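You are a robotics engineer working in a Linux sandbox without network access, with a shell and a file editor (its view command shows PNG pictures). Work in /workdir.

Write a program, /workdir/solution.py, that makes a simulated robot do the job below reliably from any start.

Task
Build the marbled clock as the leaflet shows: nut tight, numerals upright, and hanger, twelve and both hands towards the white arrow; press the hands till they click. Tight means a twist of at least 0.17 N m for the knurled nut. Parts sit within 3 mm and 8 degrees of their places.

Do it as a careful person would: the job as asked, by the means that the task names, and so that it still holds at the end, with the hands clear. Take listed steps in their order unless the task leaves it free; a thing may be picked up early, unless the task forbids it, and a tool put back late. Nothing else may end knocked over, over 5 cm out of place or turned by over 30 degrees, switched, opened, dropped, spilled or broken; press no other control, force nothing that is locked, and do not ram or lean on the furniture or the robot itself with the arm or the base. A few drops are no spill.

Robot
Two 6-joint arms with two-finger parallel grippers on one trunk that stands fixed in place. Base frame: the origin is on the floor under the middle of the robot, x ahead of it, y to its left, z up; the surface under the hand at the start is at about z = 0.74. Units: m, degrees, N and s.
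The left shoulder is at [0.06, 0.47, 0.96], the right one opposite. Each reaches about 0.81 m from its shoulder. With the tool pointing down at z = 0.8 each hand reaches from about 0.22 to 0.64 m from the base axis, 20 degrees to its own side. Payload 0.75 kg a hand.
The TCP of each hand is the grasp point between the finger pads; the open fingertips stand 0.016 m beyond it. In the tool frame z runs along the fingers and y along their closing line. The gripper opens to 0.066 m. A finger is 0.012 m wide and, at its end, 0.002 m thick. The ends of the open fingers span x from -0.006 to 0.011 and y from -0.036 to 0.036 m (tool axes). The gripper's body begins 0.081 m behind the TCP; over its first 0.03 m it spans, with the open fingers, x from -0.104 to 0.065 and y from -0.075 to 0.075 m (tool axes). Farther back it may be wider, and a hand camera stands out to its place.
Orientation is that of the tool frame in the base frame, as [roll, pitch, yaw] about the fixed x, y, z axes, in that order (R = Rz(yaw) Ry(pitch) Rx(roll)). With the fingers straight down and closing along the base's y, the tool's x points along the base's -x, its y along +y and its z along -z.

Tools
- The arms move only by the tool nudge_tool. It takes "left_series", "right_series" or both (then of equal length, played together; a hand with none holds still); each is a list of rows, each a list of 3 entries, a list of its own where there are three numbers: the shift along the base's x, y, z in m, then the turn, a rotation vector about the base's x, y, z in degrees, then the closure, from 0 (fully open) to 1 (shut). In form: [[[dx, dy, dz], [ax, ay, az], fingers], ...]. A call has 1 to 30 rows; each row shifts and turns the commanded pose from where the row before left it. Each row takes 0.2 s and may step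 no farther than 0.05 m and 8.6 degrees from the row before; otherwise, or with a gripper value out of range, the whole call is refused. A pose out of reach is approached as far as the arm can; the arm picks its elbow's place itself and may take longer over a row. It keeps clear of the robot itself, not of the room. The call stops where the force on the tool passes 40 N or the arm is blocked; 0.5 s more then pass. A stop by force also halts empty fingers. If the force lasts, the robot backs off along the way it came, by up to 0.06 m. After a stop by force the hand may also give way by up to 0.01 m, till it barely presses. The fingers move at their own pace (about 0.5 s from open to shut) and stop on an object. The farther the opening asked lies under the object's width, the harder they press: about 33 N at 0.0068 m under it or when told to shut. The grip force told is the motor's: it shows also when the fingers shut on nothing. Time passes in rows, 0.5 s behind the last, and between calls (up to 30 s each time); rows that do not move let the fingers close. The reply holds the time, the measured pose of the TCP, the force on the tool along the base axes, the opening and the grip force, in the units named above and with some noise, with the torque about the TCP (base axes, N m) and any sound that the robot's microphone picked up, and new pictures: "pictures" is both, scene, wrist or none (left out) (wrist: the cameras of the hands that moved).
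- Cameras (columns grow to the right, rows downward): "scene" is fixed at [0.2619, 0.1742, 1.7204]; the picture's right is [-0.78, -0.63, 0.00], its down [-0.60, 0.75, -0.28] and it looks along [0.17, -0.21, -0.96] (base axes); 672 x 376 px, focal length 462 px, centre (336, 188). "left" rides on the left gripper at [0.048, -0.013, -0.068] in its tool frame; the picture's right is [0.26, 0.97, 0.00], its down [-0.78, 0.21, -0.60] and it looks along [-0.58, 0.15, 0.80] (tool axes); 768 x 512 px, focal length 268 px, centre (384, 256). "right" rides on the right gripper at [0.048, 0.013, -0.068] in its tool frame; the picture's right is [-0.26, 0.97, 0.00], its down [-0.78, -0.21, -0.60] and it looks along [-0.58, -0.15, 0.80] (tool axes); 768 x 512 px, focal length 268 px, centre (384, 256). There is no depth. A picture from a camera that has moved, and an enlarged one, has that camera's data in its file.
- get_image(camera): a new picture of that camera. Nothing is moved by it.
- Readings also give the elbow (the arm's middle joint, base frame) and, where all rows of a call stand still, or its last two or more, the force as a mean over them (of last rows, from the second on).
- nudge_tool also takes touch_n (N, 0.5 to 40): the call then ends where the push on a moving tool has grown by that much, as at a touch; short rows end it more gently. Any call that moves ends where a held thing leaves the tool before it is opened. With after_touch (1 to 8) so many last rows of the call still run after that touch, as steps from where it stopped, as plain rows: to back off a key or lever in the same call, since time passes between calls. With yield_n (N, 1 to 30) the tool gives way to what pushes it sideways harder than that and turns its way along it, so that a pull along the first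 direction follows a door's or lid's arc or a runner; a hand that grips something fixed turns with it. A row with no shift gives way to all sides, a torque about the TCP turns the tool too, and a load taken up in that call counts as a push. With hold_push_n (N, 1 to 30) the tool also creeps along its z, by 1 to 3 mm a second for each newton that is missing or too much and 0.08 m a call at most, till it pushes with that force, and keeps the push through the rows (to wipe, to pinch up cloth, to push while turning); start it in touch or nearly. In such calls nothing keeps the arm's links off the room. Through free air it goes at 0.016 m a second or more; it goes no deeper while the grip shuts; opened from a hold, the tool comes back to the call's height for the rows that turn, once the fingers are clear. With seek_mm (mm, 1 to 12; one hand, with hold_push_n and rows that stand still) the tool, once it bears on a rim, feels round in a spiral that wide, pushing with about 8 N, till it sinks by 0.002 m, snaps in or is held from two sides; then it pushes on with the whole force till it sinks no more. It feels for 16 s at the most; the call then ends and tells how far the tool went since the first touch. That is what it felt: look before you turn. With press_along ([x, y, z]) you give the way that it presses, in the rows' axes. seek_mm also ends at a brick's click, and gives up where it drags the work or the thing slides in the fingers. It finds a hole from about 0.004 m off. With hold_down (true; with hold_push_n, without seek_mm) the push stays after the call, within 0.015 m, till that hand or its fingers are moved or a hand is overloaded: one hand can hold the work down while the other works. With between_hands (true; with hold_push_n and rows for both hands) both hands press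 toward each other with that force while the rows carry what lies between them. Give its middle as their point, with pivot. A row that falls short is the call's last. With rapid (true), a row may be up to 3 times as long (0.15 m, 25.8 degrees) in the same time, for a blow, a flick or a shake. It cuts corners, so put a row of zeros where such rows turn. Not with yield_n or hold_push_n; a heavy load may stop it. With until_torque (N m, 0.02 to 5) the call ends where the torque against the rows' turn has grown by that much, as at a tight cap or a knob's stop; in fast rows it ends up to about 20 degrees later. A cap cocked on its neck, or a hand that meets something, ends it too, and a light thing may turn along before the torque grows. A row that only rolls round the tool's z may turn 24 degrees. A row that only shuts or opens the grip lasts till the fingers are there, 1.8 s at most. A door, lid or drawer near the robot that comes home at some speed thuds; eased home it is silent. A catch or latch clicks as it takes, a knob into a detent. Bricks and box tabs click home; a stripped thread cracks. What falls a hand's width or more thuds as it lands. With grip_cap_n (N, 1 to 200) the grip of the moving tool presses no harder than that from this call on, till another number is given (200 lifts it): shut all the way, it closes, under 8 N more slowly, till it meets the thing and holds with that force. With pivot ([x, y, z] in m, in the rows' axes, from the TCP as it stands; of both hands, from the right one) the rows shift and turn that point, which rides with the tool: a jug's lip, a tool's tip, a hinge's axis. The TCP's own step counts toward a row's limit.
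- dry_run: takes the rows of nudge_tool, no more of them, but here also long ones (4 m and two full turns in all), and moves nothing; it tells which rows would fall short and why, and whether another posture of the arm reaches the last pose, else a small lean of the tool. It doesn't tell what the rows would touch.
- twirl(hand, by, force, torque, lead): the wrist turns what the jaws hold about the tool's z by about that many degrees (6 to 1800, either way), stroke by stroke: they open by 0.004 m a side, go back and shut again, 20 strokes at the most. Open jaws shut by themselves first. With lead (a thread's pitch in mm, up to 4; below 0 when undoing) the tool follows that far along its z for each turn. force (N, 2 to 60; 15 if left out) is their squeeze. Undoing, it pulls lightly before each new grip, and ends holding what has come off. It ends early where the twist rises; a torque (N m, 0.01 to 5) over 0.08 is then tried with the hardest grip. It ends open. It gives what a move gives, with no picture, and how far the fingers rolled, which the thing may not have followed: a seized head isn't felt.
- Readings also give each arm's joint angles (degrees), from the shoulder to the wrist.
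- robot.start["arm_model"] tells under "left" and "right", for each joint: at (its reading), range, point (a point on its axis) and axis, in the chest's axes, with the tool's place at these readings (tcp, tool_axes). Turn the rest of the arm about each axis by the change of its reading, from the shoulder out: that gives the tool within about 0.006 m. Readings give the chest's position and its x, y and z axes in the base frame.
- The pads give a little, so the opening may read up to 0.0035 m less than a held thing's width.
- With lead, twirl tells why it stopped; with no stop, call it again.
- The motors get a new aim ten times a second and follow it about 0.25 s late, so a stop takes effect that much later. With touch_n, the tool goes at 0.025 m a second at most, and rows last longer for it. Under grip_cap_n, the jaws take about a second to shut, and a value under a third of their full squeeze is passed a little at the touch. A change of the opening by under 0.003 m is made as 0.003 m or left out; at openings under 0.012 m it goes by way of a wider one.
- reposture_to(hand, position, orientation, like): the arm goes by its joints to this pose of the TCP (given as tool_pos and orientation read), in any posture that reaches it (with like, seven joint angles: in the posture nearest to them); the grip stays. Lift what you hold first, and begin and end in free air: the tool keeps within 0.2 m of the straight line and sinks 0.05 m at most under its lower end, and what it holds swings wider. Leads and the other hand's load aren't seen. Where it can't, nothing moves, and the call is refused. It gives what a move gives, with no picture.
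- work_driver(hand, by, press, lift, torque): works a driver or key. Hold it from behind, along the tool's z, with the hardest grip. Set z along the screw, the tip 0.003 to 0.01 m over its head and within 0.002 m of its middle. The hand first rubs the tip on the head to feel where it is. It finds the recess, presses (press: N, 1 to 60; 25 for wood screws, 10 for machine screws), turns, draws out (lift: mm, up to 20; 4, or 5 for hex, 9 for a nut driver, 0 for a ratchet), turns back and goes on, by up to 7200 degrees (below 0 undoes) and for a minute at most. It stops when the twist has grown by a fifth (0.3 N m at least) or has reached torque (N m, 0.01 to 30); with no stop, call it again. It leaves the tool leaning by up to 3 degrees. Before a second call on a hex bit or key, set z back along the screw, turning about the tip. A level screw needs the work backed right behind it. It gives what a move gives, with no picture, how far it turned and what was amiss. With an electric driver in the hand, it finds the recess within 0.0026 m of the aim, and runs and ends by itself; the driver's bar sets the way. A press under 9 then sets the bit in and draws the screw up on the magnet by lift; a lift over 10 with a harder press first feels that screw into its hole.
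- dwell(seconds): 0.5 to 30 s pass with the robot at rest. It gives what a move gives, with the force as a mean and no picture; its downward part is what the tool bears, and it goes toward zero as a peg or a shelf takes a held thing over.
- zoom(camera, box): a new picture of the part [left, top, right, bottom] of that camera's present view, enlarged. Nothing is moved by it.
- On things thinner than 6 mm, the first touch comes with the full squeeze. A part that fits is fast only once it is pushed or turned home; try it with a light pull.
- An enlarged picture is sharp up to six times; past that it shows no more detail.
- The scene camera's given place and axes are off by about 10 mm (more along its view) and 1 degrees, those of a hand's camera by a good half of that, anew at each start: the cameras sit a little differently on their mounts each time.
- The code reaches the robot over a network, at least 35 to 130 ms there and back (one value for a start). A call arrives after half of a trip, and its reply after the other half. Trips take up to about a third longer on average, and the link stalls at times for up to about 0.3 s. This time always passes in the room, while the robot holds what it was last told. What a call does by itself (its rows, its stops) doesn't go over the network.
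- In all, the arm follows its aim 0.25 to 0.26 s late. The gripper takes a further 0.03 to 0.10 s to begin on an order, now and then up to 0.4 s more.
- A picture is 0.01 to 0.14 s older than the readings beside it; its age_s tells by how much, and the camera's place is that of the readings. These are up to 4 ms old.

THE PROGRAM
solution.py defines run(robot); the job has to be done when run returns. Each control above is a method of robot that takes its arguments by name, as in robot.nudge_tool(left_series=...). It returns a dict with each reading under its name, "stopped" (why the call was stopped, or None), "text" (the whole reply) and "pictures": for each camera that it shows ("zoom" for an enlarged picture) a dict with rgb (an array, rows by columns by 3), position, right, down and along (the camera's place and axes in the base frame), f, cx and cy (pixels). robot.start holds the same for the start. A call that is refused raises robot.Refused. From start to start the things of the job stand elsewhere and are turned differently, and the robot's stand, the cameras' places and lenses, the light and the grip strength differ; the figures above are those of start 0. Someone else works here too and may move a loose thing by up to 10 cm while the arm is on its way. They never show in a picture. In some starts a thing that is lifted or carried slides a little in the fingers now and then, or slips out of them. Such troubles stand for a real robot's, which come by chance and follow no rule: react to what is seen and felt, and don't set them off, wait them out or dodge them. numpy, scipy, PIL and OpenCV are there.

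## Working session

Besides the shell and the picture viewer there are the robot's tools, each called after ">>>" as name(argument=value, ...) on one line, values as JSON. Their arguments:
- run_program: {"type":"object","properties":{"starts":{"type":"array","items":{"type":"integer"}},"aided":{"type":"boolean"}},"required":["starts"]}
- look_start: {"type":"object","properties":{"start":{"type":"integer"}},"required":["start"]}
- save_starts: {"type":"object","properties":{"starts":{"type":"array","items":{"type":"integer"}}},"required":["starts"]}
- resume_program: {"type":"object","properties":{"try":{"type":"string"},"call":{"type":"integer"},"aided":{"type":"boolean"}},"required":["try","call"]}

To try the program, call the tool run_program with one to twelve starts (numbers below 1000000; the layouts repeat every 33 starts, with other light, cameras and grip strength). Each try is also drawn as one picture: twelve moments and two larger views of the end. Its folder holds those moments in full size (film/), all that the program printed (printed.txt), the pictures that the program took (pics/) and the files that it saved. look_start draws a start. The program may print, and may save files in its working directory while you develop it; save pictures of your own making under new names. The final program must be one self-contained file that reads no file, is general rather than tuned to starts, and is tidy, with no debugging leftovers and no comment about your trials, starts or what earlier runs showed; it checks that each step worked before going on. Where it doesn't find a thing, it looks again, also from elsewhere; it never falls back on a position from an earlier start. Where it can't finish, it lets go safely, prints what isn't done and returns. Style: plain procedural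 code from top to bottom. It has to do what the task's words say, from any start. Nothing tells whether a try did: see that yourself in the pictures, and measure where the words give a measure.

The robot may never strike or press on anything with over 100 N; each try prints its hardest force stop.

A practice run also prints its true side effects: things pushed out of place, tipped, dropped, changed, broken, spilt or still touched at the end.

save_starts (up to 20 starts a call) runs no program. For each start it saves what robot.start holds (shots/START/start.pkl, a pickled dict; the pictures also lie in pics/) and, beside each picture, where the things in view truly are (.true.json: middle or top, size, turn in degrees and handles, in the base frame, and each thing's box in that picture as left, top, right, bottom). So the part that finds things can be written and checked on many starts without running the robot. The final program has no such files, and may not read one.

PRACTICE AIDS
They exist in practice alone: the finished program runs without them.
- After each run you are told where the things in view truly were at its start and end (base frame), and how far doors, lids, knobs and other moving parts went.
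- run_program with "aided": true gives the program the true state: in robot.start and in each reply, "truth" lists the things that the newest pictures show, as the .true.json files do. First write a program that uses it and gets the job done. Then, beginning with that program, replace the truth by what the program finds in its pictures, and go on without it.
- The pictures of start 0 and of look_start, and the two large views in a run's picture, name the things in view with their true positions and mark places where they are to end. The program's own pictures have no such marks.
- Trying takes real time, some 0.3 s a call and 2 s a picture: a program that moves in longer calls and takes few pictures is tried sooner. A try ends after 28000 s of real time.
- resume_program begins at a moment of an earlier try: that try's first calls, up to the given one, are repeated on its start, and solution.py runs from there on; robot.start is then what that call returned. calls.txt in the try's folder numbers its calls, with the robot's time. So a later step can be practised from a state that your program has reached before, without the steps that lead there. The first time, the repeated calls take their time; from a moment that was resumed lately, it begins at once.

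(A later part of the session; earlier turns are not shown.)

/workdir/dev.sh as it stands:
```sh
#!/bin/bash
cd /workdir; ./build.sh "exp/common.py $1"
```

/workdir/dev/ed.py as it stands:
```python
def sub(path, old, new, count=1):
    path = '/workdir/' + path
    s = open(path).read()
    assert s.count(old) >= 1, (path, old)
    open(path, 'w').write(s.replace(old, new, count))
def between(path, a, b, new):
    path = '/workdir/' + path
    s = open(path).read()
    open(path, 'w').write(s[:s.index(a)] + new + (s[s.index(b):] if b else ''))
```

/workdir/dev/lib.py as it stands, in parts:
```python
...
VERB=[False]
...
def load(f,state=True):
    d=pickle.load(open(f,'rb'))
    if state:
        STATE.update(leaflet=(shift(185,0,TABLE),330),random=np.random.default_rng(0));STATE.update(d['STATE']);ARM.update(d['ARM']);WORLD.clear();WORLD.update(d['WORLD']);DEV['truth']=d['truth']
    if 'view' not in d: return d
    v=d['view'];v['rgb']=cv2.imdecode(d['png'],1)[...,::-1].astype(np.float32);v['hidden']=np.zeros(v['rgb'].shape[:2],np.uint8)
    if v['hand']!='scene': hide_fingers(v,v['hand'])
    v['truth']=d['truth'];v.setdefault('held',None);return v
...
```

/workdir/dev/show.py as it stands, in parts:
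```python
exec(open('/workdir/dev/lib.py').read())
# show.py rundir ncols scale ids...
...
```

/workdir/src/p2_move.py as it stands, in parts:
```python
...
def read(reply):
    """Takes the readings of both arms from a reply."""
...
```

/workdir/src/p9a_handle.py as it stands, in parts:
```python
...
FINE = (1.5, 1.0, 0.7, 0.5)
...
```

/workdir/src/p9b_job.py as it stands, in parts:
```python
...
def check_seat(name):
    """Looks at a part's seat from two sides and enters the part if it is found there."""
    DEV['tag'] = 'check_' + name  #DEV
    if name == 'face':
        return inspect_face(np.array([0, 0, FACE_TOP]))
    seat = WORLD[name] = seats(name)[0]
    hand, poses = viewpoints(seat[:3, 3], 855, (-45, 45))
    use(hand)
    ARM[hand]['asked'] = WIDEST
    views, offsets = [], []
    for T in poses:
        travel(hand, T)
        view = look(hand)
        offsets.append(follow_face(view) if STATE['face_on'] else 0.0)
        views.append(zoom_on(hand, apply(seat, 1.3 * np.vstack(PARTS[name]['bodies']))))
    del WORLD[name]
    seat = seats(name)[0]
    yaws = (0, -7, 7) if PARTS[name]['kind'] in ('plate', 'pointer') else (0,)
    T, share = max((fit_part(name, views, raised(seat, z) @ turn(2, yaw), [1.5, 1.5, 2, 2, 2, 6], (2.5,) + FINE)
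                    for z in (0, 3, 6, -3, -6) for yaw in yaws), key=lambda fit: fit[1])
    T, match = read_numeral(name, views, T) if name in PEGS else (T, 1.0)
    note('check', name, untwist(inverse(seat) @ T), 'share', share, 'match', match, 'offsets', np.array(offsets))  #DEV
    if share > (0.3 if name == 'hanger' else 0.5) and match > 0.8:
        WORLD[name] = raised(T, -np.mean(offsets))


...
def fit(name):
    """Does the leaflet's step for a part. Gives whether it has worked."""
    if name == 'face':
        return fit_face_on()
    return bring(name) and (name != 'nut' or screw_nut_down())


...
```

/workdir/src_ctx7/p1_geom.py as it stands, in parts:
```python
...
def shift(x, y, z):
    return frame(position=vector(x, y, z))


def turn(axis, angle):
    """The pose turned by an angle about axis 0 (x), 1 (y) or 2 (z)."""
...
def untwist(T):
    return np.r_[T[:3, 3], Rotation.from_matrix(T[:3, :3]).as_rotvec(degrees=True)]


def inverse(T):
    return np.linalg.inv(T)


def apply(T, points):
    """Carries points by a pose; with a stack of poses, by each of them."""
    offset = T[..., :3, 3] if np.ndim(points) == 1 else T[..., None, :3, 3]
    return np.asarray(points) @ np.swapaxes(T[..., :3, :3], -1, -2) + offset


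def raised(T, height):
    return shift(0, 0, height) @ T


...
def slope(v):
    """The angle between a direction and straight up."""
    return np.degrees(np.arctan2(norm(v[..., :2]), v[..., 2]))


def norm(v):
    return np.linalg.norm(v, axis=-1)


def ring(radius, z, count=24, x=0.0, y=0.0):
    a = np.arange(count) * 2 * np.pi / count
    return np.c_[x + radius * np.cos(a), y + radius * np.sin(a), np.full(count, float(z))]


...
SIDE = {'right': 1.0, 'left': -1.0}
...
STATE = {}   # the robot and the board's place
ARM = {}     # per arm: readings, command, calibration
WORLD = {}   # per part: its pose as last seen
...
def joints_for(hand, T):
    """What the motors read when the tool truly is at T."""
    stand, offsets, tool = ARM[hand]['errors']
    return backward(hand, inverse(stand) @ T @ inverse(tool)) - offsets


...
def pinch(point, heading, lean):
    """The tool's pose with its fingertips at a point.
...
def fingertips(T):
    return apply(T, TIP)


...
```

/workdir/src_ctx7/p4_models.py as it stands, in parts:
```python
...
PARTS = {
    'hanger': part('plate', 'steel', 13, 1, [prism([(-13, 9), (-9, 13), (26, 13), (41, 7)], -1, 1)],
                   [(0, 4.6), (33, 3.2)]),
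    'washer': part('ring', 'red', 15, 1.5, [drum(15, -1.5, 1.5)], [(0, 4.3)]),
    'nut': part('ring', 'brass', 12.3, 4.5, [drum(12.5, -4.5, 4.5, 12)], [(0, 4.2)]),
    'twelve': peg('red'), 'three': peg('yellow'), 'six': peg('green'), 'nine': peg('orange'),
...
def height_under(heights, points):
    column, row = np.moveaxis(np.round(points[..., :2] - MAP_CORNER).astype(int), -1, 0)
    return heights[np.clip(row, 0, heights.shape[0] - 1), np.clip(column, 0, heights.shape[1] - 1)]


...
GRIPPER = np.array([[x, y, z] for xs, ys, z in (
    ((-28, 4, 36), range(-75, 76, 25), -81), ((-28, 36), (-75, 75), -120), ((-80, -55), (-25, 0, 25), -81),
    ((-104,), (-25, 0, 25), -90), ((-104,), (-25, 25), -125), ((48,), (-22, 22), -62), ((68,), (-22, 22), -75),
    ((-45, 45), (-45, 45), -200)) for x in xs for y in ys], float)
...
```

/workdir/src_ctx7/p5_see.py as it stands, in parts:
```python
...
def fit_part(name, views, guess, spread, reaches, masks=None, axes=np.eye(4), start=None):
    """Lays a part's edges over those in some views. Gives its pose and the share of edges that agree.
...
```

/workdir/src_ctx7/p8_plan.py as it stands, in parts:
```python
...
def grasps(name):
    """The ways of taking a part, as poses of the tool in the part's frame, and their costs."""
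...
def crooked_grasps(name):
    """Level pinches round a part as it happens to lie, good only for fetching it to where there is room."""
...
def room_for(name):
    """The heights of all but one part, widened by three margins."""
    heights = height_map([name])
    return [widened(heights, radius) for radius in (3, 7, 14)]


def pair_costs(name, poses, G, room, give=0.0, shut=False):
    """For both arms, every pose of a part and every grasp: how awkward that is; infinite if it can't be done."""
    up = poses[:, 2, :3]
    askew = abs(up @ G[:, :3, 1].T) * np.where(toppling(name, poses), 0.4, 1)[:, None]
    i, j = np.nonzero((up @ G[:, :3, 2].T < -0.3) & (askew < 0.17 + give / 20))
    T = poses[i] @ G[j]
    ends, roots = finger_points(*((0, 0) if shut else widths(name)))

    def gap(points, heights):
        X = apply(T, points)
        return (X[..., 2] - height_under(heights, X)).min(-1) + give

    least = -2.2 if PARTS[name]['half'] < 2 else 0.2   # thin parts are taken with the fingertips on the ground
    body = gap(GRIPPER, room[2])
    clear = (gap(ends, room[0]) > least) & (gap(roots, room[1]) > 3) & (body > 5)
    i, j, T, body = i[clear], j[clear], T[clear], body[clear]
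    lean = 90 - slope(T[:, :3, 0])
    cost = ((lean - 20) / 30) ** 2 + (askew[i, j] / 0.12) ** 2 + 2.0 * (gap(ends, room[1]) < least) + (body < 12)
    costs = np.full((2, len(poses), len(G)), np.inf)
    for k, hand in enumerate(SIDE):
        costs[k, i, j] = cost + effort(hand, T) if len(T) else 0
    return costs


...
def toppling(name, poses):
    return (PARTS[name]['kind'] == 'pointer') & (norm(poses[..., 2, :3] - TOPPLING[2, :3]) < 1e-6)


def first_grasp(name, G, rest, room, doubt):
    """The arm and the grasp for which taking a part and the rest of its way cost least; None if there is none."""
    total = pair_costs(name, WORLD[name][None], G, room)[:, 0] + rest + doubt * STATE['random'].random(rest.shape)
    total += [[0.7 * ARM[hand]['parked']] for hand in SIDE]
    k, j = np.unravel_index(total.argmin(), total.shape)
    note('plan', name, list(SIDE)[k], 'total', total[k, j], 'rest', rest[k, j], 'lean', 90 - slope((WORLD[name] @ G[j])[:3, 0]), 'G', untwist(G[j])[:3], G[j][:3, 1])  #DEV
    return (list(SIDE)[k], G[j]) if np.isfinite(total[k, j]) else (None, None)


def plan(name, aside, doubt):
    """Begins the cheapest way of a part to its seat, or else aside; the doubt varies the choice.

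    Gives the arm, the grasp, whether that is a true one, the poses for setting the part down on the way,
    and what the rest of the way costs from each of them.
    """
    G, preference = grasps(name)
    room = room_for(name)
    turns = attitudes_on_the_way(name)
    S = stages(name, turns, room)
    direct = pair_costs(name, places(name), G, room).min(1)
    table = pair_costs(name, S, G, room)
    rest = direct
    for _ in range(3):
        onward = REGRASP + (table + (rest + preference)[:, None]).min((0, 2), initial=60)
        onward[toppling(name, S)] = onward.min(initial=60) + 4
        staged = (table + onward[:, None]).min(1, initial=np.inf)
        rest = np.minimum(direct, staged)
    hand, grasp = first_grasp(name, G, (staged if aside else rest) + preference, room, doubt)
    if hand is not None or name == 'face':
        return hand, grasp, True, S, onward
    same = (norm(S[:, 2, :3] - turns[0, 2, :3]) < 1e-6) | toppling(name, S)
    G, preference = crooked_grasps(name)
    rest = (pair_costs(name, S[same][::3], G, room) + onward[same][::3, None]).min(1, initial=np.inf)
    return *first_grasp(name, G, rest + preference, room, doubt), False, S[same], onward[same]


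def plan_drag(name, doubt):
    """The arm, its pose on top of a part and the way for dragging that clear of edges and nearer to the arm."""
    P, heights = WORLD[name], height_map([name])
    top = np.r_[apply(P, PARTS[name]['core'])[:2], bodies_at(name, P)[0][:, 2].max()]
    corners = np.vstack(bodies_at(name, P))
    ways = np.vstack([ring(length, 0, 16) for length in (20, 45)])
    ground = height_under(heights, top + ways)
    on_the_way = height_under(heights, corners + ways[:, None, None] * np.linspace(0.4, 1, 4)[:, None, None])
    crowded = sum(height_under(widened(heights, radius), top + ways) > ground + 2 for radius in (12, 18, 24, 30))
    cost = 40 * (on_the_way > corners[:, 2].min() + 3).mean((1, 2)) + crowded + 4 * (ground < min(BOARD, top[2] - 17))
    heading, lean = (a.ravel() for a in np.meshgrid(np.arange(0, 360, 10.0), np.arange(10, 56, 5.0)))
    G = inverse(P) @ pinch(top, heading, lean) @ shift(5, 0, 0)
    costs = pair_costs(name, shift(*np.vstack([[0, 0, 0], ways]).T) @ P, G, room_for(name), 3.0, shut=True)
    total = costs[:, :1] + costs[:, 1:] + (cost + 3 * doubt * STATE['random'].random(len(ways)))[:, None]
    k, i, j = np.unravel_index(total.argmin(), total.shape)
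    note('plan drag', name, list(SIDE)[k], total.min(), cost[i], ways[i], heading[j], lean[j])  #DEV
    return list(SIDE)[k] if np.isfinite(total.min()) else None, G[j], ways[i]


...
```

```bash
cd /workdir; cat > /tmp/e.py <<'E'
import sys; sys.path.insert(0,'/workdir/dev')
from ed import *
sub('src/p9b_job.py','''    yaws = (0, -7, 7) if PARTS[name]['kind'] in ('plate', 'pointer') else (0,)
    T, share = max((fit_part(name, views, raised(seat, z) @ turn(2, yaw), [1.5, 1.5, 2, 2, 2, 6], (2.5,) + FINE)
                    for z in (0, 3, 6, -3, -6) for yaw in yaws), key=lambda fit: fit[1])
''','''    yaws = (0, -7, 7) if PARTS[name]['kind'] in ('plate', 'pointer') else (0,)
    heights, play = ((0,), 0.3) if name == 'hanger' else ((0, 3, 6, -3, -6), 2)
    spread = [1.5, 1.5, play, play, play, 6]
    T, share = max((fit_part(name, views, raised(seat, z) @ turn(2, yaw), spread, (2.5,) + FINE)
                    for z in heights for yaw in yaws), key=lambda fit: fit[1])
''')
E
python3 /tmp/e.py; cat > dev/t9.py <<'E'
exec(open('/workdir/dev/lib.py').read())
load('/workdir/runs/041_start9/v093.pkl')
print(untwist(STATE['leaflet'][0]), untwist(STATE['board_from_base']))
name='nut'; P=WORLD[name]; G,pref=grasps(name); room=room_for(name)
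for give in (0,1,2,3,4):
    c=pair_costs(name,P[None],G,room,give)[:,0]
    k,j=np.unravel_index(c.argmin(),c.shape); T=P@G[j]
    print(give,np.isfinite(c).sum(),c.min(),k,fingertips(T),'lean',90-slope(T[:3,0]),joints_for('right',T))
load('/workdir/runs/041_start9/v097.pkl')
P=shift(186.5,-76.6,744.5); WORLD[name]=P; room=room_for(name)
for hand in SIDE:
  for dx in (0,-8):
    heading, lean = (a.ravel() for a in np.meshgrid(np.arange(0, 360, 10.0), np.arange(-60, 61, 5.0)))
    T=pinch((186.5+dx,-76.6+dx*0.7*SIDE[hand],749),heading,lean)@shift(5*np.sign(lean),0,0)
    q=joints_for(hand,T); X=apply(T,GRIPPER); body=(X[...,2]-height_under(room[2],X)).min(-1)
    ok=(body>2)&(q[:,2]>25)&(q[:,4]>13)
    for i in np.argsort(np.where(ok,q[:,1],999))[:3]: print(hand,dx,heading[i],lean[i],q[i],body[i],ARM[hand]['x'][8].round(1))
E
python3 dev/t9.py; python3 dev/show.py runs/041_start9 2 0.6 93 94 95 97
```

```text
[220.5  -40.11 740.     0.     0.     5.  ] [-450.8   -42.14    0.      0.      0.     -1.  ]
0 0 inf 0 [168.17 -82.01 754.54] lean 44.034202442987144 [  45.88  109.37   11.72 -146.62   89.02  -32.25]
1 0 inf 0 [168.17 -82.01 754.54] lean 44.034202442987144 [  45.88  109.37   11.72 -146.62   89.02  -32.25]
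2 0 inf 0 [168.17 -82.01 754.54] lean 44.034202442987144 [  45.88  109.37   11.72 -146.62   89.02  -32.25]
3 1 15.841354747204058 0 [170.66 -80.55 749.82] lean -35.752989344815276 [ 39.31  68.89  38.97 -12.18  36.58  42.47]
4 2 14.62998590256532 0 [170.46 -79.74 750.06] lean -36.05439000477837 [36.15 65.36 48.34  8.52 25.08 21.35]
right 0 220.0 -45.0 [35.79 69.79 39.73  7.61 27.09 -7.46] 11.27386360737637 -0.5
right 0 210.0 -45.0 [ 38.29  70.27  38.73 -12.09  28.53  19.03] 11.27386360737637 -0.5
right 0 230.0 -45.0 [ 33.34  71.51  36.17  24.47  31.81 -30.97] 11.27386360737637 -0.5
right -8 220.0 -45.0 [35.82 66.51 46.53  8.37 23.59 -8.29] 11.27386360737637 -0.5
right -8 210.0 -45.0 [ 38.36  66.9   45.71 -14.19  25.06  21.37] 11.27386360737637 -0.5
right -8 230.0 -45.0 [ 33.32  67.86  43.72  27.37  28.25 -34.27] 11.27386360737637 -0.5
left 0 0.0 -60.0 [  31.34   84.5    11.48   44.11  133.78 -131.09] -242.02851152517405 -0.2
left 0 10.0 -60.0 [  29.73   84.64   11.48   49.99  128.07 -123.24] -242.02851152517405 -0.2
left 0 20.0 -60.0 [  28.28   84.8    11.48   54.61  121.69 -116.52] -247.02851152517405 -0.2
left -8 0.0 -60.0 [  31.31   84.56   11.48   44.05  133.75 -131.17] -222.02851152517405 -0.2
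left -8 10.0 -60.0 [  29.68   84.7    11.48   49.92  128.05 -123.33] -222.02851152517405 -0.2
left -8 20.0 -60.0 [  28.22   84.87   11.48   54.55  121.69 -116.63] -222.02851152517405 -0.2
```

View /workdir/pics/a.png

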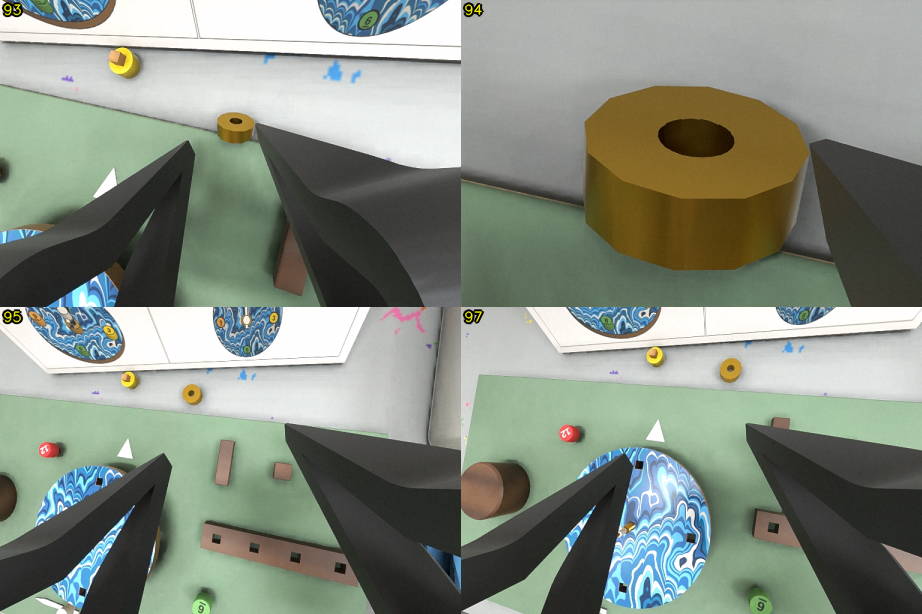

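```bash
cd /workdir; cat > /tmp/e.py <<'E'
import sys; sys.path.insert(0,'/workdir/dev')
from ed import *
P='src/p8_plan.py'
sub(P,"def first_grasp(name, G, rest, room, doubt):","def first_grasp(name, G, rest, room, doubt, give=0.0):")
sub(P,"    total = pair_costs(name, WORLD[name][None], G, room)[:, 0] + rest + doubt * STATE['random'].random(rest.shape)\n",
"    total = pair_costs(name, WORLD[name][None], G, room, give)[:, 0] + rest\n    total += doubt * STATE['random'].random(rest.shape)\n")
sub(P,'''    hand, grasp = first_grasp(name, G, (staged if aside else rest) + preference, room, doubt)
    if hand is not None or name == 'face':
        return hand, grasp, True, S, onward
''','''    for give in (0, 4) if doubt < 0.5 else (0,):
        hand, grasp = first_grasp(name, G, (staged if aside else rest) + preference, room, doubt, give)
        if hand is not None or name == 'face':
            return hand, grasp, True, S, onward
''')
sub(P,"(askew < 0.17 + give / 20)","(askew < 0.17 + min(give, 3) / 20)")
sub(P,'''    heading, lean = (a.ravel() for a in np.meshgrid(np.arange(0, 360, 10.0), np.arange(10, 56, 5.0)))
    G = inverse(P) @ pinch(top, heading, lean) @ shift(5, 0, 0)
''','''    spots = np.vstack([[0, 0, 0], ring(0.6 * PARTS[name]['radius'], 0, 6)])
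    heading, lean, k = (a.ravel() for a in np.meshgrid(np.arange(0, 360, 10.0), (-45, -35, 15, 25, 35), range(7)))
    G = inverse(P) @ pinch(top + spots[k], heading, lean) @ shift(5 * np.sign(lean), 0, 0)
''')
sub(P,'''    total = costs[:, :1] + costs[:, 1:] + (cost + 3 * doubt * STATE['random'].random(len(ways)))[:, None]
''','''    cost += 3 * doubt * STATE['random'].random(len(ways))
    total = costs[:, :1] + costs[:, 1:] + cost[:, None] + 2 * (k > 0)
''')
E
python3 /tmp/e.py; cat > dev/t9.py <<'E'
exec(open('/workdir/dev/lib.py').read())
VERB[0]=True
load('/workdir/runs/041_start9/v093.pkl')
print(plan('nut',False,0)[:1])
print(untwist(WORLD['three']),slope(WORLD['three'][:3,2]))
t=time.time();print(plan('three',False,0)[:1],time.time()-t)
t=time.time();print(plan_drag('three',0)[0],time.time()-t)
WORLD['nut']=shift(186.5,-76.6,744.5)
print(plan('nut',False,0.4)[:1])
t=time.time();h,G,way=plan_drag('nut',0);print(time.time()-t)
WORLD['nut']=shift(*way*0.8)@WORLD['nut']
print(plan('nut',False,0.7)[:1])
E
python3 dev/t9.py; ./dev.sh
```

```text
plan nut right total inf rest 6.75 lean 44.03 G [  4.45   0.   -12.77] [ 0. -1. -0.]
plan nut right total inf rest 6.75 lean 44.03 G [  4.45   0.   -12.77] [ 0. -1. -0.]
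plan nut right total 17.0 rest 13.96 lean 40.0 G [-17.06  -2.2    2.68] [ 0.17 -0.93  0.32]
('right',)
[199.48  19.64 744.53  86.44 157.87   0.  ] 179.98477762174372
plan three left total 31.12 rest 18.18 lean -45.02 G [  4.06  -3.41 -14.02] [ 0.64  0.77 -0.  ]
('left',) 1.5762925148010254
plan drag three left 12.32 1.0 [-14.14 -14.14   0.  ] 140.0 -45
left 0.6599538326263428
plan nut right total inf rest 6.75 lean -5.0 G [  4.45   0.   -12.77] [ 0. -1. -0.]
plan nut right total inf rest 6.75 lean -5.0 G [  4.45   0.   -12.77] [ 0. -1. -0.]
plan nut right total inf rest inf lean -55.0 G [ 7.    0.   12.84] [ 0. -1.  0.]
(None,)
plan drag nut right 16.29 0.0 [  7.65 -18.48   0.  ] 220.0 -45
0.6979496479034424
plan nut right total inf rest 6.75 lean -5.0 G [  4.45   0.   -12.77] [ 0. -1. -0.]
plan nut right total 26.2 rest 13.2 lean -45.0 G [-4.34 -3.04 17.02] [-0.57  0.82  0.  ]
('right',)
```

```bash
cd /workdir; cat > /tmp/e.py <<'E'
import sys; sys.path.insert(0,'/workdir/dev')
from ed import *
P='src/p8_plan.py'
between(P,"    for give in (0, 4) if doubt","def plan_drag(",'''    hand, grasp = first_grasp(name, G, (staged if aside else rest) + preference, room, doubt)
    if hand or name == 'face':
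        return hand, grasp, True, S, onward
    same = (norm(S[:, 2, :3] - turns[0, 2, :3]) < 1e-6) | toppling(name, S)
    for G, preference, give in ((G, preference, 4), (*crooked_grasps(name), 0)):
        if not hand and STATE['random'].random() > doubt / 5:
            rest = (pair_costs(name, S[same][::3], G, room, give) + onward[same][::3, None]).min(1, initial=np.inf)
            hand, grasp = first_grasp(name, G, rest + preference, room, doubt, give)
    return hand, grasp, False, S[same], onward[same]


''')
sub(P,"0.17 + min(give, 3) / 20","0.17 + give / 20")
E
python3 /tmp/e.py; python3 dev/t9.py; ./dev.sh
```

```text
plan nut right total inf rest 6.75 lean 44.03 G [  4.45   0.   -12.77] [ 0. -1. -0.]
plan nut right total 30.08 rest 14.24 lean -35.75 G [-10.49  -1.85   6.56] [-0.17  0.98  0.  ]
('right',)
[199.48  19.64 744.53  86.44 157.87   0.  ] 179.98477762174372
plan three left total 31.12 rest 18.18 lean -45.02 G [  4.06  -3.41 -14.02] [ 0.64  0.77 -0.  ]
('left',) 1.8266856670379639
plan drag three left 12.32 1.0 [-14.14 -14.14   0.  ] 140.0 -45
left 1.0273315906524658
plan nut right total inf rest 6.75 lean -5.0 G [  4.45   0.   -12.77] [ 0. -1. -0.]
plan nut right total inf rest inf lean -55.0 G [ 7.    0.   12.84] [ 0. -1.  0.]
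(None,)
plan drag nut right 16.29 0.0 [  7.65 -18.48   0.  ] 220.0 -45
0.6996681690216064
plan nut right total inf rest 6.75 lean -5.0 G [  4.45   0.   -12.77] [ 0. -1. -0.]
plan nut right total inf rest inf lean -5.0 G [  4.45   0.   -12.77] [ 0. -1. -0.]
plan nut right total 26.16 rest 13.2 lean -45.0 G [-4.34 -3.04 17.02] [-0.57  0.82  0.  ]
('right',)
```

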